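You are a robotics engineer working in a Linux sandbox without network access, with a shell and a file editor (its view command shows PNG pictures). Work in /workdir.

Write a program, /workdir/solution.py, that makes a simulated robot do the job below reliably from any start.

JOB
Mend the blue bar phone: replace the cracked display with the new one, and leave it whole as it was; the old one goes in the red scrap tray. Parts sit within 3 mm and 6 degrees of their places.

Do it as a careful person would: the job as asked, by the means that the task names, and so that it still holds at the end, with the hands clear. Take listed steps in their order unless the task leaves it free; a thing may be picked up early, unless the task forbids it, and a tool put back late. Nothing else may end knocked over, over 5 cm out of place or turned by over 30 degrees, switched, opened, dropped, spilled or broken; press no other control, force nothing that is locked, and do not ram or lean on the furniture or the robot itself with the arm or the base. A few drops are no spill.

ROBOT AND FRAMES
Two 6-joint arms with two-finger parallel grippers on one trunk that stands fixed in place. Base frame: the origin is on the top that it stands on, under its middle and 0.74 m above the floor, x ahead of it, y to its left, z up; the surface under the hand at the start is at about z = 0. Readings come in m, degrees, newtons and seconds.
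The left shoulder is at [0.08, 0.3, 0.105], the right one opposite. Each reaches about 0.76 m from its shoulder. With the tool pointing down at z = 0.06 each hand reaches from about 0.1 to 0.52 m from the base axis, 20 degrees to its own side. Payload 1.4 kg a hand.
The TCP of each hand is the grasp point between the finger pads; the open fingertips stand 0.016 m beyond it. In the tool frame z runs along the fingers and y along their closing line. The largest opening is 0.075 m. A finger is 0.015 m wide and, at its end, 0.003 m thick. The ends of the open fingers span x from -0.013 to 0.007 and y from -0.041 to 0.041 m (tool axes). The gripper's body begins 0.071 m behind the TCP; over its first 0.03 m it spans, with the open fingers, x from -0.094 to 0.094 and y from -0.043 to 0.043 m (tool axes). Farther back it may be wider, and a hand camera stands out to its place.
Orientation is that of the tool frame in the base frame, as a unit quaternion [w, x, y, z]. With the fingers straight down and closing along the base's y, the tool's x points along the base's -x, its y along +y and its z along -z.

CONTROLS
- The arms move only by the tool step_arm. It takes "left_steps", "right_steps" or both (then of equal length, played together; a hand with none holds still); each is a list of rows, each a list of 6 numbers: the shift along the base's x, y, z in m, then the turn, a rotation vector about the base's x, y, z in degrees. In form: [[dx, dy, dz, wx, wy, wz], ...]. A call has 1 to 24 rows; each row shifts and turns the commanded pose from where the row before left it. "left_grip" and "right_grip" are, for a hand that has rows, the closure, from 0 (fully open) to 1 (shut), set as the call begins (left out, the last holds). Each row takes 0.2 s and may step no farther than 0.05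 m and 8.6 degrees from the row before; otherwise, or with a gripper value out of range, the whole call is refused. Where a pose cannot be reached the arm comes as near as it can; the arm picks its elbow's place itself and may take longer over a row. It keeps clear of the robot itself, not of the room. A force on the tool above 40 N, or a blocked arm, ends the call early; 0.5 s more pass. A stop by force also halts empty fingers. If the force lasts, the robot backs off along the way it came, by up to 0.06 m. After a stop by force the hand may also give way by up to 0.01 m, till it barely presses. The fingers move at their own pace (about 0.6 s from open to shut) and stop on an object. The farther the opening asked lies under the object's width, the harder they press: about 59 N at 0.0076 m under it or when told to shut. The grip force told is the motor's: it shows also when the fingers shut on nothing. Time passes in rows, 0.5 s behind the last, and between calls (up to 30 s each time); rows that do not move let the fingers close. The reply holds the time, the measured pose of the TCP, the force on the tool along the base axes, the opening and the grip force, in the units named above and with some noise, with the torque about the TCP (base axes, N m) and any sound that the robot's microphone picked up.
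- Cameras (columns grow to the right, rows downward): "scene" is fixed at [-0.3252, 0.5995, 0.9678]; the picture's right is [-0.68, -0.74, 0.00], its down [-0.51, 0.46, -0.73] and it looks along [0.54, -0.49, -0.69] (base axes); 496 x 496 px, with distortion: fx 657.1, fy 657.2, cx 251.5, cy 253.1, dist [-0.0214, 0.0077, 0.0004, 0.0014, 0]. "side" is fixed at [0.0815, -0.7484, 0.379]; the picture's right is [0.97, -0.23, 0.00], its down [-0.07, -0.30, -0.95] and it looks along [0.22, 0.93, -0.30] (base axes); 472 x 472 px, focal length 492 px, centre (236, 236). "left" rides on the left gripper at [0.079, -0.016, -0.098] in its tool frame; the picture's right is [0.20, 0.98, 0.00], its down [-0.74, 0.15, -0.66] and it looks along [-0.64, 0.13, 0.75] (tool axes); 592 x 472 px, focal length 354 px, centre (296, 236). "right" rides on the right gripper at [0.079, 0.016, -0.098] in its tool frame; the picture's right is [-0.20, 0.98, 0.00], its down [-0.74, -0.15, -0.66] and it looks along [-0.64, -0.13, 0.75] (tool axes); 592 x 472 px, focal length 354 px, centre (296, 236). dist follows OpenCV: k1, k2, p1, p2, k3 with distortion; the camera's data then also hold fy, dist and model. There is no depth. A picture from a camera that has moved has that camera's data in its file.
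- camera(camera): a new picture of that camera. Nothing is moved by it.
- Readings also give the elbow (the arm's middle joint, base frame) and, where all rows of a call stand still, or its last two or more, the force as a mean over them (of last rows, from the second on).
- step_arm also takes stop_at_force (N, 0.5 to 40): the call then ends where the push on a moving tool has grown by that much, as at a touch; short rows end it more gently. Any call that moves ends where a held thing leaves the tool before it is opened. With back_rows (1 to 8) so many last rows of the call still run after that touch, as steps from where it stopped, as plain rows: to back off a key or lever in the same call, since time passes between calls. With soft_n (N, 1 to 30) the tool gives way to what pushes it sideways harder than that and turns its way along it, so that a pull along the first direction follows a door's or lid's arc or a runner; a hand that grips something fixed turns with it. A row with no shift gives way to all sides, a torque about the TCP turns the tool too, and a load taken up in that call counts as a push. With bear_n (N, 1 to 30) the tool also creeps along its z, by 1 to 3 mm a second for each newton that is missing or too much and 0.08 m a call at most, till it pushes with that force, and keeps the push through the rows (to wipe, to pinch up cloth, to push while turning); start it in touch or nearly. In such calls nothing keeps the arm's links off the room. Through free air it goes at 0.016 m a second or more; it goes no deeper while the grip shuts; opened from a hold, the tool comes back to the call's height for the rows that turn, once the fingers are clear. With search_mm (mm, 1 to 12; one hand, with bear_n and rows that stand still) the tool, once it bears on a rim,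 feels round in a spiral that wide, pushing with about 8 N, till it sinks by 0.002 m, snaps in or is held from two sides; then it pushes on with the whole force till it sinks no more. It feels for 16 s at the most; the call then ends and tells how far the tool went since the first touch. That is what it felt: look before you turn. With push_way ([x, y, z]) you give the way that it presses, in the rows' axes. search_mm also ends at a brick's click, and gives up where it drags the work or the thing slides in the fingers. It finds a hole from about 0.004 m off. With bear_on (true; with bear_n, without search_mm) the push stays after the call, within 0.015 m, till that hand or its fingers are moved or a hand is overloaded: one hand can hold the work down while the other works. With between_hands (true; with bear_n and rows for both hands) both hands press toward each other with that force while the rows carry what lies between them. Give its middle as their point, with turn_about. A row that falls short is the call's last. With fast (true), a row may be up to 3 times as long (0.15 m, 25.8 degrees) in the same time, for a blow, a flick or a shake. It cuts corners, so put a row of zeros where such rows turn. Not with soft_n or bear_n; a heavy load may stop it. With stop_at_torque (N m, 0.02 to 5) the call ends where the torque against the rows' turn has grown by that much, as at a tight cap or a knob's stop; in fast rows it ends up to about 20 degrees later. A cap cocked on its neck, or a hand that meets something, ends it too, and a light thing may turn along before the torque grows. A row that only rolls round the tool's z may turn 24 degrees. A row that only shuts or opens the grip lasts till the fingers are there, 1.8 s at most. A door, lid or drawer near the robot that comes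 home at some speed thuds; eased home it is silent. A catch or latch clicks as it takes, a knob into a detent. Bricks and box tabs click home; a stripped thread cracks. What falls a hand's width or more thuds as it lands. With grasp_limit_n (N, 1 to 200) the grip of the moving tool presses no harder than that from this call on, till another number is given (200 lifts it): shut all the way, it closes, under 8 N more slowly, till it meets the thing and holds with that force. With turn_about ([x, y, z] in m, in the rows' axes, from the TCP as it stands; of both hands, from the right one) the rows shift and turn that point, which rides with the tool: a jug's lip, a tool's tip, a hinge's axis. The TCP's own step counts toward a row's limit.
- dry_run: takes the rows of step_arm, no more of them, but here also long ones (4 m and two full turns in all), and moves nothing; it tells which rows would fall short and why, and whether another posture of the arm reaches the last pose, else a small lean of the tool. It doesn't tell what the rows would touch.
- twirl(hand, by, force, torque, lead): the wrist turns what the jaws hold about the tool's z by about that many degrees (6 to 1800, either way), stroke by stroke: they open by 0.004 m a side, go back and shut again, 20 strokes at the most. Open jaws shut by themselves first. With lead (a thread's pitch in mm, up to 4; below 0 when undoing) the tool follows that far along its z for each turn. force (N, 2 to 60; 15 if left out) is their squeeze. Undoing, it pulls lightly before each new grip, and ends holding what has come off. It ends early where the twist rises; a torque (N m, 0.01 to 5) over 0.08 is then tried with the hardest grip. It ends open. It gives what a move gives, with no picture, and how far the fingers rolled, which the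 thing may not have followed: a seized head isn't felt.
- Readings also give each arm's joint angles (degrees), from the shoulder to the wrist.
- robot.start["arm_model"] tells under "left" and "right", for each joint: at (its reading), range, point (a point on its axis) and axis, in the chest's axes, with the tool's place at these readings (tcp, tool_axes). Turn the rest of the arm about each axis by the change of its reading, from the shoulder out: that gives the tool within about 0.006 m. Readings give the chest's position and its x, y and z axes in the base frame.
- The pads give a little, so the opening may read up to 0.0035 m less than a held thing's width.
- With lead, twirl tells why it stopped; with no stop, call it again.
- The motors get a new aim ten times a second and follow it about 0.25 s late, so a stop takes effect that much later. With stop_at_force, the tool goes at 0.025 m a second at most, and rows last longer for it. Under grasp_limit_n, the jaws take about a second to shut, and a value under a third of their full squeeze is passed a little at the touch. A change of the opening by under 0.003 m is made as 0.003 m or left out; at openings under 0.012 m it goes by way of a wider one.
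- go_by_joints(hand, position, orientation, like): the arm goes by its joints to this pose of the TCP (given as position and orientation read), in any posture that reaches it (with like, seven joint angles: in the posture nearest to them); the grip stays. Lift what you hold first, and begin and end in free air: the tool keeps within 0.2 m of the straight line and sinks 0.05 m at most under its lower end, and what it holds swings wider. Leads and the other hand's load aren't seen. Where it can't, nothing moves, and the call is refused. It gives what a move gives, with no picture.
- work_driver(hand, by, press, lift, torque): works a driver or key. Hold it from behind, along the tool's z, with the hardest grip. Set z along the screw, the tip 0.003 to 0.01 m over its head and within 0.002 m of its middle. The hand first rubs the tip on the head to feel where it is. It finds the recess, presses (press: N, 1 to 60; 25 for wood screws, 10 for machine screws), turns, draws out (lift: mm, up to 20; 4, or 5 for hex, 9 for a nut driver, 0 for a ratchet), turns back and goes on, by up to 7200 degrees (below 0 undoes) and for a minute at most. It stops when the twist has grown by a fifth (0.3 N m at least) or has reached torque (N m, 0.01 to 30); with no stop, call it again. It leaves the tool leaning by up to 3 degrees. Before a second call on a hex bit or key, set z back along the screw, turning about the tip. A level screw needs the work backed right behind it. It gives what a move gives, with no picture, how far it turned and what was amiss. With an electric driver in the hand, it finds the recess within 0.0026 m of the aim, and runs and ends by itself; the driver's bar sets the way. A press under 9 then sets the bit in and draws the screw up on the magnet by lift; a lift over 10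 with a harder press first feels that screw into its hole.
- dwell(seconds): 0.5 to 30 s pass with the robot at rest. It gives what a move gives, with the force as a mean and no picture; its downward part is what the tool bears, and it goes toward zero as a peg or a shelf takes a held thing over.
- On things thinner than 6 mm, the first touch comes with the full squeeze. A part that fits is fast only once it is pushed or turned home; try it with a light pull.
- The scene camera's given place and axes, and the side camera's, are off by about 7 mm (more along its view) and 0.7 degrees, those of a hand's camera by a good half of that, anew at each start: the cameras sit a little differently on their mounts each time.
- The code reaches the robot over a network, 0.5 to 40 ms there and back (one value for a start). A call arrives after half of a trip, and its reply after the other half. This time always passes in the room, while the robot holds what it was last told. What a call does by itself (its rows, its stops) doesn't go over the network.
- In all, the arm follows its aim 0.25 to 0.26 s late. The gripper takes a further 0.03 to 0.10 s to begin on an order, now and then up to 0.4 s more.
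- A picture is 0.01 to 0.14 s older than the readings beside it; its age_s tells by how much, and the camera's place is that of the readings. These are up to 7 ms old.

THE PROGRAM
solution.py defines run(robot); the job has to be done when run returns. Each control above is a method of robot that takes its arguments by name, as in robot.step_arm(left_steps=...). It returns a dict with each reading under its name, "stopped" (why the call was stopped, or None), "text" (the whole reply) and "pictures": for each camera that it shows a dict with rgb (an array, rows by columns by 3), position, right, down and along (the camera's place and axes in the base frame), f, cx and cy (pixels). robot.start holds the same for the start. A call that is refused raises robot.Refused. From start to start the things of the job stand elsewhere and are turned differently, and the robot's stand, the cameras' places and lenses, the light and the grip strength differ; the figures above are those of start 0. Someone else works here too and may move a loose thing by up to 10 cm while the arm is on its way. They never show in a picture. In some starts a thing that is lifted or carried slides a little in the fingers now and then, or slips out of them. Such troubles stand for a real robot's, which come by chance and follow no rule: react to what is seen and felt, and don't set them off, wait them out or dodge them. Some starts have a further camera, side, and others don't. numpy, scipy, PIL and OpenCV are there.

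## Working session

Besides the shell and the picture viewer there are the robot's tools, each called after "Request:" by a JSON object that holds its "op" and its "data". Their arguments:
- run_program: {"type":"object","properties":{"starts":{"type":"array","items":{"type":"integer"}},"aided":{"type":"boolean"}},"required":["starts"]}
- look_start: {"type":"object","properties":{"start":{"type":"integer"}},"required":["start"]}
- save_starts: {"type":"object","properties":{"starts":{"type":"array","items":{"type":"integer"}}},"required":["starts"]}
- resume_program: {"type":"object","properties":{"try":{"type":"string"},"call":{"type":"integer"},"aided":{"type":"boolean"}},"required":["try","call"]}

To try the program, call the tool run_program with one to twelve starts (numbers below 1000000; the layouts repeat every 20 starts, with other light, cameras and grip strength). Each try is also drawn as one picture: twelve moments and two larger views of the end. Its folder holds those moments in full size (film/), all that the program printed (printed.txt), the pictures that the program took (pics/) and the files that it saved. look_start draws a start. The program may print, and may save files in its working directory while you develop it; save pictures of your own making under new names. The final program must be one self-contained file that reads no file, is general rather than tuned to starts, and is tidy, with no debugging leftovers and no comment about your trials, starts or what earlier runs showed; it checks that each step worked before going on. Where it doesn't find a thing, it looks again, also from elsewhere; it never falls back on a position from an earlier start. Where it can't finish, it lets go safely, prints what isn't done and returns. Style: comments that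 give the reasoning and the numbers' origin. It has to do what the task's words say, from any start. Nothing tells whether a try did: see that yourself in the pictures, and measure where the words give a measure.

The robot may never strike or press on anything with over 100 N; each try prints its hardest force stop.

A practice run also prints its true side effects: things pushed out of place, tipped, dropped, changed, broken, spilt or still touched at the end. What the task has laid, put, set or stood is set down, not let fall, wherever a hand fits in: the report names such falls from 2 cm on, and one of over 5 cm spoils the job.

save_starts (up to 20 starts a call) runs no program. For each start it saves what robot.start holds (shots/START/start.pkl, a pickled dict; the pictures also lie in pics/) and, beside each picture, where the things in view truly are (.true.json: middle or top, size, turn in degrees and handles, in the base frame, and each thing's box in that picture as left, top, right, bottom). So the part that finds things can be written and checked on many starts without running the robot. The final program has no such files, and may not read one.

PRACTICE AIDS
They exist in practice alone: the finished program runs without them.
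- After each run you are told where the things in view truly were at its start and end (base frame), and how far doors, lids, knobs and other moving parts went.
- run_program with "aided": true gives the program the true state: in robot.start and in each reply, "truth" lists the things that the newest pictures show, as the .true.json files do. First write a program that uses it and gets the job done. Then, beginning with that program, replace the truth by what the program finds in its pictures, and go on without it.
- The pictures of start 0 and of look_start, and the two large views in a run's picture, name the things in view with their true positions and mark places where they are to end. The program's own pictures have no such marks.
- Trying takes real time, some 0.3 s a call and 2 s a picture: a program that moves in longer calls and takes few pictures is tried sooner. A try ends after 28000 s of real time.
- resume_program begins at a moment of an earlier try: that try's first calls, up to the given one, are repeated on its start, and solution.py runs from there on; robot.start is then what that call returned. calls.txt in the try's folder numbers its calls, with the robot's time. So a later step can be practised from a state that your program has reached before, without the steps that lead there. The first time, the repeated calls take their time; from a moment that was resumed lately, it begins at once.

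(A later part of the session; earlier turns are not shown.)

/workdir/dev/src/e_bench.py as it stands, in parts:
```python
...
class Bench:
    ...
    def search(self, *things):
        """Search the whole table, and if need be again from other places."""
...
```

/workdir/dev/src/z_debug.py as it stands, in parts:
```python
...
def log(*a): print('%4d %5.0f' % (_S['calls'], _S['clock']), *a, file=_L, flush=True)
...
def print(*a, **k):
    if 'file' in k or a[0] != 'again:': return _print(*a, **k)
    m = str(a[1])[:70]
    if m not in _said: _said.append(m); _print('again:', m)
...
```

```bash
cd /workdir/runs; grep -l "left the tool" 0[12]*/log.txt | grep -v 026_ | while read f; do echo "== $f"; cut -c1-210 $f | grep -v "reaches\|would fall" | grep -B5 -A3 -m1 "!!.*left the tool"; done; grep -h "in hand" 0[12][0-9]*/log.txt | wc -l
```

```text
== 018_start13/log.txt
  71   155    grip [0.0 45.0] -> 50.3 at (294 -129 33.6 y1 t0.2)
  72   156    !! None ['heard: pop']
  73   156    #29 see frame ok 0.97/0.00/1 in hand [8.7 -0.1 -17.4 0.1 0.1 0.1]
  73   156    plan right grasp(-9 0 17.4 y-0 t0.1) -> table (232 5 0.0 y31 t0.0)
  73   156 lay  right frame table (232 5 0.0 y31 t0.0)
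  74   160    !! stopped in row 7 (right hand): the held thing left the tool; the commanded pose is now the measured one []
  74   160 MISHAP the right arm: stopped in row 7 (right hand): the held thing left the tool; the commanded pose is now the measured one
  74   160 inspect  frame 140.0 3.0
  74   160 park  right
== 020_start28/log.txt
 136   245    #35 see phone ok 0.95/0.64/17 (360 -141 0.0 y-3 t0.0) derr [0.2 0.6 -0.1 0.0 -0.1 0.1] true(356 -130 8 y0 t0)
 137   249    grip [0.0 22.0] -> 39.1 at (387 -141 36.3 y-3 t9.9)
 139   250    #36 see cracked ok 0.97/0.00/1 in hand [-0.1 -0.1 -19.9 -0.1 -9.8 0.1]
 139   250    plan right grasp(4 0 19.6 y-0 t9.8) -> table (154 14 0.0 y90 t0.0)
 139   250 lay  right cracked display table (154 14 0.0 y90 t0.0)
 140   260    !! stopped in row 6 (right hand): the held thing left the tool; the commanded pose is now the measured one []
 140   260 MISHAP the right arm: stopped in row 6 (right hand): the held thing left the tool; the commanded pose is now the measured one
 140   260 inspect  cracked display 140.0 3.0
 143   268    grip [75.0] -> 75.0 at (215 -220 134.3 y40 t0.2)
== 020_start29/log.txt
 277   483    #62 see frame ok 0.99/0.00/1 (221 -25 0.0 y-2 t0.0) derr [0.2 0.2 -0.4 0.1 -0.1 -0.0] true(218 -20 0 y0 t0)
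 278   485    grip [0.0 45.0] -> 50.3 at (211 -24 17.7 y-2 t0.1)
 280   486    #63 see frame ok 0.90/0.64/25 in hand [10.0 0.3 -17.0 -0.5 0.5 -0.5]
 280   486    plan right grasp(-10 -1 16.9 y0 t0.7) -> phone (257 -136 16.3 y-2 t0.0)
 280   486 insert  right frame
 281   491    !! stopped in row 15 (right hand): the held thing left the tool; the commanded pose is now the measured one []
 281   491 MISHAP the right arm: stopped in row 15 (right hand): the held thing left the tool; the commanded pose is now the measured one
 281   491 inspect  frame 140.0 3.0
 283   497    grip [75.0] -> 75.0 at (196 -189 134.6 y40 t0.2)
== 025_start13/log.txt
 238   259    grip [0.0 22.0] -> 43.1 at (206 49 18.8 y-61 t0.2)
 240   261    #41 see cracked ok 0.96/0.00/1 in hand [0.7 -0.1 -18.6 -0.1 0.1 89.9]
 241   261    plan left grasp(0 1 18.6 y-90 t0.1) -> tray (158 226 4.0 y4 t0.0)
 241   261 lay  left cracked display tray (158 226 4.0 y4 t0.0)
 241   261    skim [6 7 7 7 7 8 8 8 8 9 9 9 19 30 30 30 30 30 24 18 12 15 31 31 31 31 31]
 242   266    !! stopped in row 24 (left hand): the held thing left the tool; the commanded pose is now the measured one []
 242   266 MISHAP the left arm: stopped in row 24 (left hand): the held thing left the tool; the commanded pose is now the measured one
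 242   266 inspect  cracked display (213 226 0.0 y15 t0.4) 140.0 3.0
 243   266 park  left
== 025_start28/log.txt
 311   374    grip [0.0 22.0] -> 43.1 at (126 -52 19.5 y43 t9.9)
 313   376    #50 see new dis ok 0.94/0.79/25 in hand [0.0 -0.2 -19.6 -7.3 -6.7 89.9]
 314   376    plan right grasp(0 -3 19.3 y-90 t8.9) -> phone (384 -141 16.3 y-2 t0.0)
 314   376 insert  right new display
 314   376    skim [7 7 8 8 9 9 9 9 9 9 9 9 9 9 9 9 9 9 9 10 10 10 10 18 27 28 28 29 29 30 30]
 316   387    !! stopped in row 17 (right hand): the held thing left the tool; the commanded pose is now the measured one []
 316   387 MISHAP the right arm: stopped in row 17 (right hand): the held thing left the tool; the commanded pose is now the measured one
 316   387 check  keypad
 319   395    route strayed 1.4 [-1.0 0.9 0.5 0.2 -0.3 0.1]
751
```

```bash
cd /workdir/runs; python3 - <<'E'
# in-hand changes between consecutive sightings during one hold
import glob,re,numpy as np
np.set_printoptions(suppress=True,precision=1)
for f in sorted(glob.glob('0[12][0-9]_*/log.txt')):
    if f<'018' or f.startswith('026'): continue
    last=None
    for l in open(f):
        if ' pick ' in l: last=None
        m=re.search(r'#(\d+) see (.{3,7}) ok (\S{4})\S* in hand \[(.*)\]',l)
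        if m:
            v=np.array(m[4].split(),float)
            if last is not None and (abs(v-last)[:3].max()>1.3 or abs((v-last+180)%360-180)[3:].max()>2): print(f[:-8],m[1],m[2],m[3],v-last)
            last=v
E
```

```text
018_start15 74 new dis 0.81 [-0.9  0.   1.5 -1.5  1.6  0. ]
018_start15 75 new dis 0.93 [ 0.8  0.  -1.4  1.7 -1.8  0. ]
018_start17 47 new dis 0.93 [-1.6 -0.7  2.2  0.6  1.5  0.4]
018_start17 49 new dis 0.92 [ 1.2  0.3 -1.6  0.2 -1.2  0.2]
018_start17 50 new dis 0.97 [-1.  -0.2  1.4 -0.9  1.3 -0.5]
018_start17 52 new dis 0.96 [ 1.  -0.2 -1.4 -0.3 -0.6 -0.1]
018_start17 53 new dis 0.88 [-1.   0.1  1.4  0.1  0.9  0.1]
018_start2 56 new dis 0.84 [-1.3  0.   1.8 -1.3  1.1  0. ]
018_start2 57 new dis 0.96 [ 1.2  0.  -1.6  1.8 -1.5  0. ]
018_start2 62 new dis 0.86 [-1.6  0.   2.3 -1.5  1.1 -0.1]
018_start2 63 new dis 0.96 [ 1.6  0.  -2.3  1.3 -1.1  0.1]
018_start2 68 new dis 0.84 [-1.3 -0.1  1.8 -1.6  0.8 -0.3]
018_start2 69 new dis 0.95 [ 1.6  0.  -2.1  2.  -1.5  0.1]
018_start7 41 cracked 0.88 [ 0.1 -0.2 -0.6 -6.5  5.   0.7]
020_start29 56 new dis 0.90 [-1.6  0.1  2.1 -1.2  0.9 -0.1]
020_start29 57 new dis 0.98 [ 1.5 -0.1 -2.1  1.2 -1.   0.1]
025_start14 42 new dis 0.99 [-0.2 -0.1  0.2  0.   2.2  0. ]
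```

```bash
cd /workdir/dev/src; wc -l *; cat a_geom.py b_models.py
```

```text
  114 a_geom.py
  111 b_models.py
  141 c_vision.py
  204 d_arm.py
  400 e_bench.py
  357 f_job.py
  114 z_debug.py
 1441 total
"""Replace the cracked display of the blue bar phone.

The phone is a stack: rear housing (fast in its holder), display, steel frame (which carries the keys and the
earpiece) and front cover. So cover and frame are laid on the table, the cracked display goes into the scrap
tray, the new one into its seat, and frame and cover are pressed back on until they snap.

The arms are soft and their readings are off by millimetres and degrees, while the parts fit to half a millimetre.
So every grasp and every fit is steered by the hand's own camera: edge models of the things are fitted to its
pictures, which tells where they are relative to the fingers and to each other.

Lengths are in mm, angles in degrees, forces in N. A pose is a 4 x 4 matrix, in the base frame unless said otherwise.
"""
import functools
import itertools
from collections import namedtuple
from dataclasses import dataclass

import cv2
import numpy as np
from numpy.linalg import inv, norm
from scipy import fft
from scipy.spatial.transform import Rotation


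class Mishap(Exception):
    """A step went wrong, but may be tried again."""


class Failure(Exception):
    """The job cannot be finished."""


# ---------------------------------------------------------------- geometry

def pose(x=0., y=0., z=0., yaw=0., pitch=0.):
    T = np.eye(4)
    T[:3, :3] = Rotation.from_euler('yz', [pitch, yaw], degrees=True).as_matrix()
    T[:3, 3] = x, y, z
    return T


def plus(T, step):
    """T shifted by step[:3] and turned about its own origin by the rotation vector step[3:]."""
    X = T.copy()
    X[:3, 3] += step[:3]
    X[:3, :3] = cv2.Rodrigues(np.radians(step[3:]))[0] @ T[:3, :3]
    return X


def minus(A, B):
    """The step that takes B to A."""
    return np.r_[A[:3, 3] - B[:3, 3], Rotation.from_matrix(A[:3, :3] @ B[:3, :3].T).as_rotvec(degrees=True)]


def twist(step):
    return plus(np.eye(4), step)


def offset(A, B):
    """The step that takes B to A, along the axes of B."""
    return minus(inv(B) @ A, np.eye(4))


def at_height(T, z):
    return pose(z=z - T[2, 3]) @ T


def apply(T, points):
    return np.asarray(points, float) @ T[:3, :3].T + T[:3, 3]


def unit(v):
    return v / (norm(v, axis=-1, keepdims=True) + 1e-12)


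def wrap(angle):
    return (angle + 180) % 360 - 180


def bearing(v):
    return np.degrees(np.arctan2(v[1], v[0]))


def apart(A, B):
    """Distance of two poses as seen from above."""
    return norm(A[:2, 3] - B[:2, 3])


def grid(middle, cells, cell):
    """A level square of points round middle."""
    steps = (np.arange(cells) - cells // 2) * cell
    return middle + np.dstack([*np.meshgrid(steps, steps, indexing='ij'), np.zeros((cells, cells))])


def outside(box, points):
    """Signed distance from a rounded box (middle x, middle y, length, width, corner radius), seen from above."""
    x, y, length, width, radius = box
    d = abs(points[..., :2] - [x, y]) - [length / 2 - radius, width / 2 - radius]
    return norm(np.maximum(d, 0), axis=-1) + np.minimum(d.max(-1), 0) - radius


def outline(box, spacing=1.6):
    """Points round a rounded box, and the outward normal at each."""
    x, y, length, width, radius = box
    a, b = length / 2 - radius, width / 2 - radius
    middles = lambda n: (np.arange(n) + .5) / max(n, 1)
    long, short = (2 * middles(round(2 * half / spacing)) - 1 for half in (a, b))
    arc = middles(max(1, round(np.pi / 2 * radius / spacing))) * np.pi / 2
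    half = ([(a, b * t, 1, 0) for t in short] + [(a, b, np.cos(t), np.sin(t)) for t in arc]
            + [(a * t, b, 0, 1) for t in long] + [(-a, b, -np.sin(t), np.cos(t)) for t in arc])
    both = np.r_[half, np.negative(half)]
    return both[:, :2] + radius * both[:, 2:] + [x, y], both[:, 2:]


# ---------------------------------------------------------------- what the things look like

# How the inside of an outline differs from what lies round it, as weights on red, green and blue. Shiny things
# and edges against an unknown ground may differ either way.
ANY, LIGHT, DARK = (0, 0, 0), (.33, .34, .33), (-.33, -.34, -.33)
RED, BLUE, GREEN, TINTED = (1, 0, -1), (-1, 0, 1), (-.5, 1, -.5), (-.5, 0, -.5)
# The foot of a wall shows only on the side that faces the camera; a top edge in one colour only on the far side.
ALL, NEAR, FAR = 0, 1, -1


class Model:
    """Edges (box, height, contrast, side) to look for, and solids (box, bottom, top, holes...) that hide things.

    Where edges alone could mislead, there are also patches (points, test of their colours) and a tint (test of each
    pixel) to search by. The origin lies under the middle of the thing, x points to the phone's display end.
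    """

    def __init__(self, top, edges, solids, patches=(), tint=None):
        rows = []
        for box, z, contrast, side in edges:
            rows += [(*p, z, *n, 0, *contrast, side) for p, n in zip(*outline(box))]
        self.points, self.normals, self.contrast, side = np.split(np.array(rows, float), [3, 6, 9], axis=1)
        self.tangents, self.side = np.cross([0, 0, 1], self.normals), side[:, 0]
        self.top, self.solids, self.box, self.patches, self.tint = top, solids, solids[0][0], patches, tint
        self.face = np.c_[self.points, self.tangents][abs(self.points[:, 2] - top) < 2.5]   # alike from every side

    def hides(self, points, eye):
        """Which points lie behind this thing, or within a millimetre of its silhouette, as seen from eye."""
        hidden = np.zeros(len(points), bool)
        for box, bottom, top, *holes in self.solids:
            rise = np.linspace(bottom, top, 4)[:, None] - points[:, 2]
            crossings = points + (eye - points) * (rise / (eye[2] - points[:, 2]))[..., None]
            margin, above = np.clip(rise - 1, -.2, 1), rise > .3
            through = [((outside(hole, crossings) < -margin) | ~above).all(0) for hole in holes]
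            hidden |= ((outside(box, crossings) < margin) & above).any(0) & ~np.any(through, axis=0)
        return hidden


def disc(x, y, diameter):
    return x, y, diameter, diameter, diameter / 2


def patch(box, z, spacing):
    """Rows of points that fill a box."""
    points = grid(np.array([*box[:2], z]), int(max(box[2:4]) / spacing) | 1, spacing).reshape(-1, 3)
    return points[outside(box, points) < 0]


def is_red(rgb):
    """The tray's red is 1.5 to 2.4 times its green and blue; on the grey and blue bench that ratio is 1 at most."""
    return rgb[..., 0] > 1.25 * rgb[..., 1:].max(-1)


def is_yellow(rgb):
    return rgb[..., :2].min(-1) > 1.3 * rgb[..., 2]


def roughness(rgb):
    """The share of abrupt changes along rows of points: over 0.38 on cracked glass, under 0.14 on whole glass."""
    return np.mean(abs(np.diff(np.log(rgb[:, 1].clip(0) + 10), 2)) > .12)


# All sizes were measured by triangulation, from hand-camera pictures of the parts taken from many sides.
PLATE, HOUSING = (0, 0, 149, 99.65, 5.9), (0, 0, 126, 55.7, 10.1)
RAILS = [(0, y, 59.9, 11.1, 2.7) for y in (-34.8, 34.8)]
RIM_OUT, RIM_IN = (24, 0, 47.4, 43.75, 1), (24, 0, 44.9, 41, .5)      # the low white rim round the display's seat
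HOLDER = Model(
    8.5,
    [(PLATE, 7.6, ANY, ALL), (HOUSING, 8.8, DARK, NEAR), ((0, 0, 122.8, 52.6, 8.6), 16.3, GREEN, ALL),
     (RIM_OUT, 17.6, LIGHT, FAR), (RIM_IN, 17.6, DARK, NEAR)]
    + [(disc(x, y, 5.9), 9.2, LIGHT, ALL) for x in (-66.2, 66.2) for y in (-42.2, 42.2)]
    + [(rail, z, RED, side) for rail in RAILS for z, side in ((13.2, FAR), (8.6, NEAR))]
    + [(disc(-50.2 + 10.41 * i, y, 6.1), 16.2, LIGHT, ALL) for i in range(5) for y in (-13.6, 0, 13.6)],
    [(PLATE, 0, 7.6), (HOUSING, 8, 16.2)] + [(rail, 8, 13.2) for rail in RAILS])

PANEL = (0, 0, 43.9, 39.6, .5)
GLASS, STRIP = (2.3, 0, 35.9, 36.1, .5), (-19.35, 0, 3.5, 27.1, .5)   # the orange strip marks the keypad end
WHOLE, CRACKED = (Model(5.3, [(PANEL, 5.3, LIGHT, ALL), (GLASS, 5.3, TINTED, ALL), (STRIP, 5.3, RED, ALL)],
                        [(PANEL, 0, 5.3)], [(patch((2.3, 0, 30, 30, 0), 5.3, 2), test)])
                  for test in (lambda rgb: roughness(rgb) < .3, lambda rgb: roughness(rgb) > .17))

STEEL, WINDOW = (0, 0, 118.6, 51.35, 6.3), (25.6, 0, 35.5, 35.7, 1)
FRAME = Model(6.35, [(STEEL, 6.35, ANY, ALL), (STEEL, 0, ANY, NEAR), (WINDOW, 6.35, ANY, NEAR)],
              [(STEEL, 0, 6.35, WINDOW)])

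MAT = (0, 0, 37.7, 41.8, 2)
KEYPAD = Model(6.4, [((-12.48 + 9.03 * i, y, 7.68, 11.71, 2.55), 6.4, LIGHT, FAR)
                     for i in range(4) for y in (-13.08, 0, 13.08)] + [(MAT, .5, ANY, NEAR)],
               [(MAT, 0, 4.4), ((1, 0, 35, 38, 2), 4.4, 6.4)])
BAND = (0, 0, 14.7, 41.8, 2)
CALL_KEYS = Model(6.4, [((-1, y, 10.6, 10.7, 2.55), 6.4, LIGHT, FAR) for y in (-13.57, 13.57)]
                  + [((-1, 0, 11.7, 13.65, 2.55), 6.4, LIGHT, FAR), (disc(-.6, -13.6, 4.46), 6.4, RED, ALL),
                     (disc(-.6, 13.6, 4.46), 6.4, GREEN, ALL), (BAND, 4.5, ANY, FAR), (BAND, .5, ANY, NEAR)],
                  [(BAND, 0, 4.4), ((-1, 0, 12, 38, 2), 4.4, 6.4)])
BLOCK = (0, 0, 8.05, 19.75, 2)
EARPIECE = Model(4.4, [(BLOCK, 3.3, ANY, FAR), (BLOCK, .5, DARK, NEAR), ((0, 0, 6, 15.85, 2), 4.4, RED, ALL)],
                 [(BLOCK, 0, 3.3)], [(patch((0, 0, 3, 13, 0), 4.4, 1), lambda rgb: is_yellow(rgb).mean() > .5)],
                 is_yellow)

SHELL, KEY_WINDOW, LENS = (0, 0, 126, 56.1, 10.7), (-26.9, 0, 53.7, 39.3, 3), (25.96, 0, 37.9, 38, 3.3)
COVER = Model(12.4, [(SHELL, 12.4, ANY, FAR), (SHELL, 0, BLUE, NEAR), ((25.96, 0, 44.5, 44.6, 5.5), 12.7, RED, ALL),
               (LENS, 12.7, DARK, ALL), (KEY_WINDOW, 12.4, RED, NEAR)], [(SHELL, 0, 12.4, KEY_WINDOW, LENS)])

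BIN, BIN_IN = (0, 0, 100, 75, 6), (0, 0, 95, 70, 3.5)
TRAY = Model(20, [(BIN, 20, RED, FAR), (BIN_IN, 20, DARK, FAR), (BIN, 0, RED, NEAR)], [(BIN, 0, 20, BIN_IN)],
             [(patch((0, 0, 85, 60, 0), 4, 5), lambda rgb: is_red(rgb).mean() > .6),
              # The other job's pressure plate is as red, but larger.
              (np.insert(outline((0, 0, 116, 91, 14), 4)[0], 2, 0, axis=1), lambda rgb: is_red(rgb).mean() < .2)],
             is_red)
```

```bash
cd /workdir/dev/src; cat c_vision.py d_arm.py
```

```text
# ---------------------------------------------------------------- pictures

FEW = 20                    # fewer edge points than this could match anything


def camera_pose(data):
    T = pose(*np.multiply(data['position'], 1000))
    T[:3, :3] = Rotation.from_matrix(np.transpose([data['right'], data['down'], data['along']])).as_matrix()
    return T


class Picture:
    """A picture with the pose of its camera. Edge sets are arrays of rows (point, tangent, contrast)."""

    def __init__(self, data, camera, arm=None):
        self.camera, self.arm = camera, arm
        self.doubt = np.repeat([5, 2.5] if arm else [7, .7], 3)     # how far off the camera's pose may be
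        self.rgb = cv2.GaussianBlur(data['rgb'].astype(np.float32), (0, 0), .7)
        self.focal = np.array([data['f'], data.get('fy', data['f'])])
        self.centre = np.array([data['cx'], data['cy']])
        self.mask = np.zeros(self.rgb.shape[:2], np.uint8)

    def project(self, points):
        P = apply(inv(self.camera), points)
        return P[..., :2] / np.maximum(P[..., 2:], 1) * self.focal + self.centre

    def sample(self, pixels):
        return cv2.remap(self.rgb, pixels.astype(np.float32), None, cv2.INTER_CUBIC, borderMode=cv2.BORDER_REPLICATE)

    def shows(self, pixels):
        inside = ((pixels > 3) & (pixels < np.subtract(self.mask.shape[::-1], 4))).all(-1)
        index = np.where(inside[..., None], pixels, 0).round().astype(int)
        return inside & (self.mask[index[..., 1], index[..., 0]] == 0)

    def visible(self, rows, T, screens):
        """Those rows whose points, given in the frame of T, are in the picture and behind no screen (model, pose)."""
        rows = rows[self.shows(self.project(apply(T, rows[:, :3])))]
        for model, X in screens:
            rows = rows[~model.hides(apply(inv(X) @ T, rows[:, :3]), apply(inv(X), self.camera[:3, 3]))]
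        return rows

    def bears_out(self, model, T, screens):
        """Whether the patches of a model at T look as they should, as far as they are in view."""
        patches = [(self.visible(points, T, [*screens, (model, T)]), test) for points, test in model.patches]
        return all(len(points) < FEW or test(self.sample(self.project(apply(T, points))[None])[0])
                   for points, test in patches)

    def in_view(self, parts, T, screens):
        """The edges of parts (model, pose on T) that this picture should show, in the frame of T."""
        eye, edges = self.camera[:3, 3], []
        for model, local in parts:
            facing = (unit(apply(inv(T @ local), eye) - model.points) * model.normals).sum(1)
            keep = np.select([model.side == NEAR, model.side == FAR], [facing > .15, facing < -.02], True)
            edges.append(np.c_[apply(local, model.points), model.tangents @ local[:3, :3].T, model.contrast][keep])
        return self.visible(np.concatenate(edges), T, screens)

    def trace(self, edges, T, reach):
        """Look across each edge, reach pixels to both sides, for the best step of the expected contrast.

        Returns where it lies, the direction across it, and a weight that is 0 where there is none.
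        """
        pixels = self.project(apply(T, edges[:, :3]))
        along = unit(self.project(apply(T, edges[:, :3] + .1 * edges[:, 3:6])) - pixels)
        across = np.c_[-along[:, 1], along[:, 0]]
        s = np.arange(-reach - 1.5, reach + 1.6, .5)
        lines = pixels[:, None] + s[:, None] * across[:, None]
        profile = sum(self.sample(lines + k * along[:, None]) for k in (-1, 0, 1)) / 3
        step, mean, s = profile[:, :-4] - profile[:, 4:], (profile[:, :-4] + profile[:, 4:]) / 2, s[3:-3]
        # Steps count relative to the brightness (kept off zero), so that light and colour cast do not matter.
        level, contrast = mean.mean(2) + 25, edges[:, None, 6:]
        size = np.where(contrast.any(2), (step / (mean + 15) * contrast).sum(2) * level, norm(step, axis=2) / 3 ** .5)
        before, here, after, strength = size[:, :-2], size[:, 1:-1], size[:, 2:], (size / level)[:, 1:-1]
        peak = (here >= before) & (here > after) & (strength > .035)        # above the grain
        merit = peak * np.sqrt(np.clip(strength, 0, .3)) * np.exp(-(s / reach) ** 2)
        best = np.arange(len(edges)), merit.argmax(1)
        a, b, c = before[best], here[best], after[best]
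        shift = s[best[1]] + .5 * np.clip((a - c) / (2 * (a - 2 * b + c) - 1e-9), -.5, .5)
        return pixels + shift[:, None] * across, across, peak[best] * np.clip(strength[best] / .15, 0, 1)

    def fit(self, edges, prior, spread, start=None, reaches=(7, 5, 4, 3, 2.5, 2, 2), least=0):
        """Move a pose until its edges lie on those of the picture; spread is the covariance of the prior pose.

        Returns the pose and the share of the edges (or of least, if they are fewer) that were found within a pixel.
        """
        T, firmness = prior if start is None else start, inv(spread)
        if len(edges) < FEW:
            return T, 0.
        for reach in reaches:
            found, across, weight = self.trace(edges, T, reach)
            for _ in range(3):
                C = inv(self.camera) @ T
                P = apply(C, edges[:, :3])
                miss = ((self.project(apply(T, edges[:, :3])) - found) * across).sum(1)
                slope = across * self.focal / P[:, 2:]
                slope = np.c_[slope, -(slope * P[:, :2]).sum(1) / P[:, 2]] @ C[:3, :3]
                J = np.c_[slope, np.radians(np.cross(edges[:, :3], slope))]
                # Wrong matches fade out, ever more strictly as the reach shrinks.
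                w = weight / (1 + (miss / (.22 * reach)) ** 2) ** 2 / (.3 * reach) ** 2
                T = T @ twist(-np.linalg.solve(J.T * w @ J + firmness, J.T * w @ miss + firmness @ offset(T, prior)))
        return T, np.sum((weight > 0) & (abs(miss) < 1)) / max(len(edges), least)

    def from_above(self, middle, cells, cell):
        """The level plane through middle, seen from above: the points, where they lie in the picture, and the
        change of the logarithmic colours from cell to cell along x and y."""
        points = grid(middle, cells, cell)
        pixels = self.project(points)
        colours = cv2.GaussianBlur(np.log(np.maximum(self.sample(pixels), 0) + 20), (0, 0), .6)
        return points, pixels, np.gradient(colours, axis=(0, 1))

    def likely_poses(self, edges, tint, T, radius, span):
        """The poses, shifted level from T by up to radius and turned by up to span degrees, at which the edges best
        match the picture: their directions are correlated with those in the view from above, at each turn."""
        if len(edges) < FEW:
            return []
        cell, half = 1.5, norm(edges[:, :2], axis=1).max()
        middle = np.r_[T[:2, 3], np.median(apply(T, edges[:, :3])[:, 2])]
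        cells = fft.next_fast_len(int(2 * (radius + half) / cell))
        points, pixels, (dx, dy) = self.from_above(middle, cells, cell)
        # Doubling the angle makes both senses of an edge alike; dividing by the strength makes faint ones count.
        tensor = np.dstack([(dx * dy).mean(2) * 2, (dx * dx - dy * dy).mean(2), (dx * dx + dy * dy).mean(2)])
        tensor = cv2.GaussianBlur(tensor, (0, 0), 1)
        field = -(tensor[..., 1] + 1j * tensor[..., 0]) / (tensor[..., 2] + .03 ** 2) * self.shows(pixels)
        if tint:
            field *= cv2.dilate(tint(self.sample(pixels)).astype(np.uint8), np.ones((5, 5)))
        spectrum, eye = fft.fft2(field.astype(np.complex64)), self.camera[:3, 3]
        best, turns = np.zeros((cells, cells), np.float32), np.zeros((cells, cells))
        for yaw in np.linspace(-span, span, 1 + 2 * round(np.radians(span) * half / 4)):    # 4 mm at the corners
            X, template = plus(T, [0, 0, 0, 0, 0, yaw]), np.zeros((cells, cells), np.complex64)
            rays = apply(X, edges[:, :3]) - eye
            places = eye + rays * (middle[2] - eye[2]) / rays[:, 2:] - middle       # where they appear on the plane
            index = (places[:, :2] / cell).round().astype(int) % cells
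            np.add.at(template, tuple(index.T), (edges[:, 3:6] @ X[:3, :3].T @ [1, 1j, 0]) ** 2)
            match = fft.ifft2(spectrum * fft.fft2(template).conj()).real / len(edges)
            turns[match > best] = yaw
            best = np.maximum(best, match)
        peaks = best == cv2.dilate(best, np.ones((15, 15) if radius > 60 else (3, 3)))
        best *= peaks & (norm(points - middle, axis=2) < radius)
        order = np.unravel_index(np.argsort(-best, axis=None)[:4], best.shape)
        return [plus(T, [*points[i, j] - middle, 0, 0, turns[i, j]]) for i, j in zip(*order) if best[i, j] > .1]


# ---------------------------------------------------------------- the arms

DOWN = pose(pitch=180)      # fingers down, closing along y, the camera behind them and looking ahead
TIP = 16                    # the fingertips stand this far beyond the TCP
WIDE = 75                   # the largest opening
# The outline of a finger as its camera sees it: tool frame, y counted outward from the gripping face.
FINGER = np.array([[5, 7.63, -10.56], [5.6, 2.47, 15.98], [4.58, 0, 16.09], [-5.55, 0, 15.93], [-23.92, 0, -4.1]])
FINGER_SOLID = np.linspace(*([(x, y, z) for x in (back, 5.6) for y in (0, thickness)]
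                             for back, thickness, z in ((-5.6, 3, 16), (-24, 6.4, -4))), 5).reshape(-1, 3)
FINGER_ROOT = np.array([[-50, 0, -45], [-20, 30, -70], [12, 60, -50], [12, 42, -42]])
BODY = np.array([(x, y, -71) for x in np.linspace(-94, 94, 11) for y in (-43, 0, 43)]
                + [(115, y, -98) for y in (-35, 0, 35)])        # the gripper's underside, and its camera
BODY_ROW = 420              # from this row of a hand's picture on, the gripper's body is in the way


class Arm:
    """One arm with its hand and camera. `pose` is where the tool truly is, as far as the pictures have shown."""

    def __init__(self, robot, side):
        self.robot, self.side, self.sign = robot, side, 1 if side == 'left' else -1
        self.take(robot.start)
        self.command = self.read.copy()
        self.error = np.zeros(6)                            # the true pose less the reading
        self.mount, self.calibrated = inv(self.read) @ camera_pose(robot.start['pictures'][side]), False
        self.load, self.sounds = 0, ''                      # the width of what is held; what has been heard
        model, chest = robot.start['arm_model'][side], np.multiply(robot.start['chest position'], 1000)
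        real = np.any(model['axis'], axis=1)                # the list of seven has one joint that is not there
        self.axes, self.pivots = unit(np.array(model['axis'])[real]), np.array(model['point'])[real] * 1000 + chest
        self.angles, self.ranges = np.array(model['at'])[real], np.array(model['range'])[real]
        self.tool = pose(*(np.multiply(model['tcp'], 1000) + chest))
        self.tool[:3, :3] = np.transpose(model['tool_axes'])
        self.foot = pose(*self.pivots[0][:2])

    @property
    def pose(self):
        return plus(self.read, self.error)

    @property
    def lag(self):
        """How far the tool has stayed above its command."""
        return self.read[2, 3] - self.command[2, 3]

    @property
    def strayed(self):
        """How far the tool is from its command."""
        return norm(self.read[:3, 3] - self.command[:3, 3])

    @property
    def emptied(self):
        """Whether the fingers have lost what they held."""
        return self.width < self.load - 3

    def take(self, reply):
        self.read = pose(*np.multiply(reply[self.side + '_position'], 1000))
        self.read[:3, :3] = Rotation.from_quat(np.roll(reply[self.side + '_orientation'], -1)).as_matrix()
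        self.force = np.array(reply[self.side + '_contact_force'])
        self.width, self.squeeze = reply[self.side + '_grip_width'] * 1000, reply[self.side + '_grip_force']

    def heading(self, T):
        """The bearing of a tool pose from the arm's foot, and how far the wrist is rolled from that bearing."""
        out = bearing(T[:3, 3] - self.foot[:3, 3])
        return out, wrap(bearing(T[:3, 1]) - 90 - out)

    def slack(self, T):
        """Degrees that the joints have left to their limits at this tool pose; below 0 if it is out of reach."""
        T = plus(T, -self.error)
        out, roll = self.heading(T)
        q = np.array([-self.sign * out, 20, 90, 70, 90, self.sign * roll])      # elbow up; the arms are mirror images
        for _ in range(12):
            X, axes, pivots = np.eye(4), [], []
            for axis, pivot, angle in zip(self.axes, self.pivots, q - self.angles):
                axes.append(X[:3, :3] @ axis)
                pivots.append(apply(X, pivot))
                turn = twist(np.r_[0, 0, 0, axis * angle])
                turn[:3, 3] = pivot - apply(turn, pivot)
                X = X @ turn
            X = X @ self.tool
            miss = minus(T, X)
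            if abs(miss).max() < .3:
                return min((q - self.ranges[:, 0]).min(), (self.ranges[:, 1] - q).min())
            J = np.c_[np.radians(np.cross(axes, X[:3, 3] - pivots)), axes]
            q = q + np.clip(np.linalg.solve(J @ J.T + 1e-3 * np.eye(6), J @ miss), -25, 25)
        return -1

    def strain(self, T):
        """A cost for holding the tool so: a wrist rolled far, and an arm stretched or folded, are less sure."""
        return (self.heading(T)[1] / 90) ** 2 + ((apart(T, self.foot) - 280) / 150) ** 2

    def drawn_in(self, T, distance):
        return pose(*unit(self.foot[:2, 3] - T[:2, 3]) * distance) @ T

    def eased(self, T):
        """This pose, or if it is out of reach the nearest one toward the foot that is not."""
        return next((X for X in (self.drawn_in(T, d) for d in range(0, 120, 10)) if self.slack(X) > 1), T)

    def rows(self, poses):
        """The steps from the command through these poses in the robot's units, and the command after them."""
        rows, command = [], self.command
        for T in poses:
            row = minus(T, command).round(1)                # as the robot rounds it, so the command stays known
            command = plus(command, row)
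            rows.append((row / [1000, 1000, 1000, 1, 1, 1]).tolist())
        return {self.side + '_steps': rows}, command

    def play(self, poses, **options):
        """Lead the command through these poses, 0.2 s each. False if the arm could not reach one of them."""
        reached = True
        while len(poses):
            rows, self.command = self.rows(poses[:24])
            reply, poses = self.robot.step_arm(**rows, **options), poses[24:]
            self.take(reply)
            self.sounds += ' '.join(line for line in reply['text'].splitlines() if line.startswith('heard'))
            if reply['stopped'] or 'short by' in reply['text']:
                self.command, reached, poses = self.read.copy(), False, []      # the robot goes on from where it is
            if reply['stopped'] or self.emptied:
                raise Mishap(f"the {self.side} arm: {reply['stopped'] or 'the fingers are empty'}")
        return reached

    def line(self, A, B, pace):
        """Poses from A to B, at most pace mm and 8 degrees apart, over which the wrist rolls evenly."""
        (out, roll), (end_out, end_roll) = self.heading(A), self.heading(B)
        rest = minus(plus(B, [0, 0, 0, 0, 0, out + roll - end_out - end_roll]), A)
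        turning = abs(end_roll - roll) + norm(rest[3:]) + .42 * norm(rest[:2])      # degrees a mm, close to the foot
        count = int(max(norm(rest[:3]) / pace, turning / 8)) + 1
        poses = [(t, plus(A, rest * t)) for t in np.arange(1, count + 1) / count]
        return [plus(T, [0, 0, 0, 0, 0, self.heading(T)[0] - out + t * (end_roll - roll)]) for t, T in poses]

    def move(self, *stops, pace=25):
        """Go through these tool poses. False if one of them is out of reach."""
        poses = [self.command]
        for T in stops:
            poses += self.line(poses[-1], plus(T, -self.error), pace)
        return self.play(poses[1:] + poses[-1:])

    def lift(self, rise, pace):
        """Move the command up or down, wherever the arm itself has got to."""
        return self.move(pose(z=rise) @ plus(self.command, self.error), pace=pace)

    def nudge(self, T, sink=None):
        """Add to the command what the tool still lacks to be at T; with sink, go down by that whatever T's height."""
        miss = np.clip(minus(T, self.pose), -3, 3)
        if sink:
            miss[2] = -sink
        if not self.play([plus(self.command, miss)]):
            raise Mishap(f'the {self.side} arm is at the end of its reach')

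    def settle(self, T, aside, above):
        """Friction leaves the tool up to 2.5 mm from its command; nudges take up that slack without overshooting.
        Three times that much means that the tool is blocked."""
        for _ in range(8):
            if (abs(minus(T, self.pose)) > [aside, aside, above, .8, .8, .6]).any() and self.strayed < 7.5:
                self.nudge(T)

    def relax(self):
        """Bring the command to where the tool is, so that it neither presses nor creeps on."""
        self.move(self.pose, pace=8)

    def touch_down(self, T, step):
        """Go straight down toward T in steps, until the tool stays behind by more than friction explains."""
        stalls = 0
        while stalls < 2 and self.lag < 12:
            if self.pose[2, 3] < T[2, 3] - 15:
                raise Mishap('nothing was touched')
            height = self.read[2, 3]
            self.nudge(T, step)
            stalls = stalls + 1 if self.lag > 3 and height - self.read[2, 3] < step / 3 else 0

    def grip(self, opening, force=200):
        self.load = 0
        self.play([self.command] * 5, grasp_limit_n=force, **{self.side + '_grip': 1 - min(opening / WIDE, 1)})

    def fingers(self, shape, opening=None):
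        return [(shape + [0, (opening or self.width) / 2, 0]) * [1, side, 1] for side in (1, -1)]

    def photo(self):
        """A new picture of the hand's camera, with the gripper masked out."""
        picture = Picture(self.robot.camera(camera=self.side)['pictures'][self.side], self.pose @ self.mount, self)
        for finger in self.fingers(np.r_[FINGER, FINGER_ROOT]):
            cv2.fillPoly(picture.mask, [picture.project(apply(self.pose, finger)).round().astype(np.int32)], 1)
        picture.mask[BODY_ROW:] = 1
        picture.mask = cv2.dilate(picture.mask, np.ones((7, 7), np.uint8))
        return picture

    def calibrate(self, pictures):
        """Find where the camera truly sits on the hand from the outline of the fingers, and correct the pictures.

        In the mean of pictures from several places the background is blurred and the fingers are not.
        """
        lens = self.robot.start['pictures'][self.side]
        mean = Picture(dict(lens, rgb=np.mean([picture.rgb for picture in pictures], 0)), self.mount)
        edges = np.array([(*point, *unit(b - a) * side, *DARK)
                          for side, finger in zip((1, -1), self.fingers(FINGER)) for a, b in zip(finger, finger[1:])
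                          for point in np.linspace(a, b, int(norm(b - a) / 1.5) + 2)[1:-1]])
        spread = np.diag([4, 4, 5, .2, .2, .2]) ** 2        # a turn of the camera looks just like a shift
        shifts = itertools.product(range(-9, 10, 3), range(-9, 10, 3), range(-12, 13, 6))
        seen, score = max((mean.fit(edges, pose(), spread, pose(*self.mount[:3, :3] @ shift)) for shift in shifts),
                          key=lambda fit: fit[1])
        if score > .8:                                      # a fit to only one finger scores under 0.7
            correction = inv(self.mount) @ inv(seen) @ self.mount
            self.mount, self.calibrated = self.mount @ correction, True
            for picture in pictures:
                picture.camera = picture.camera @ correction
```

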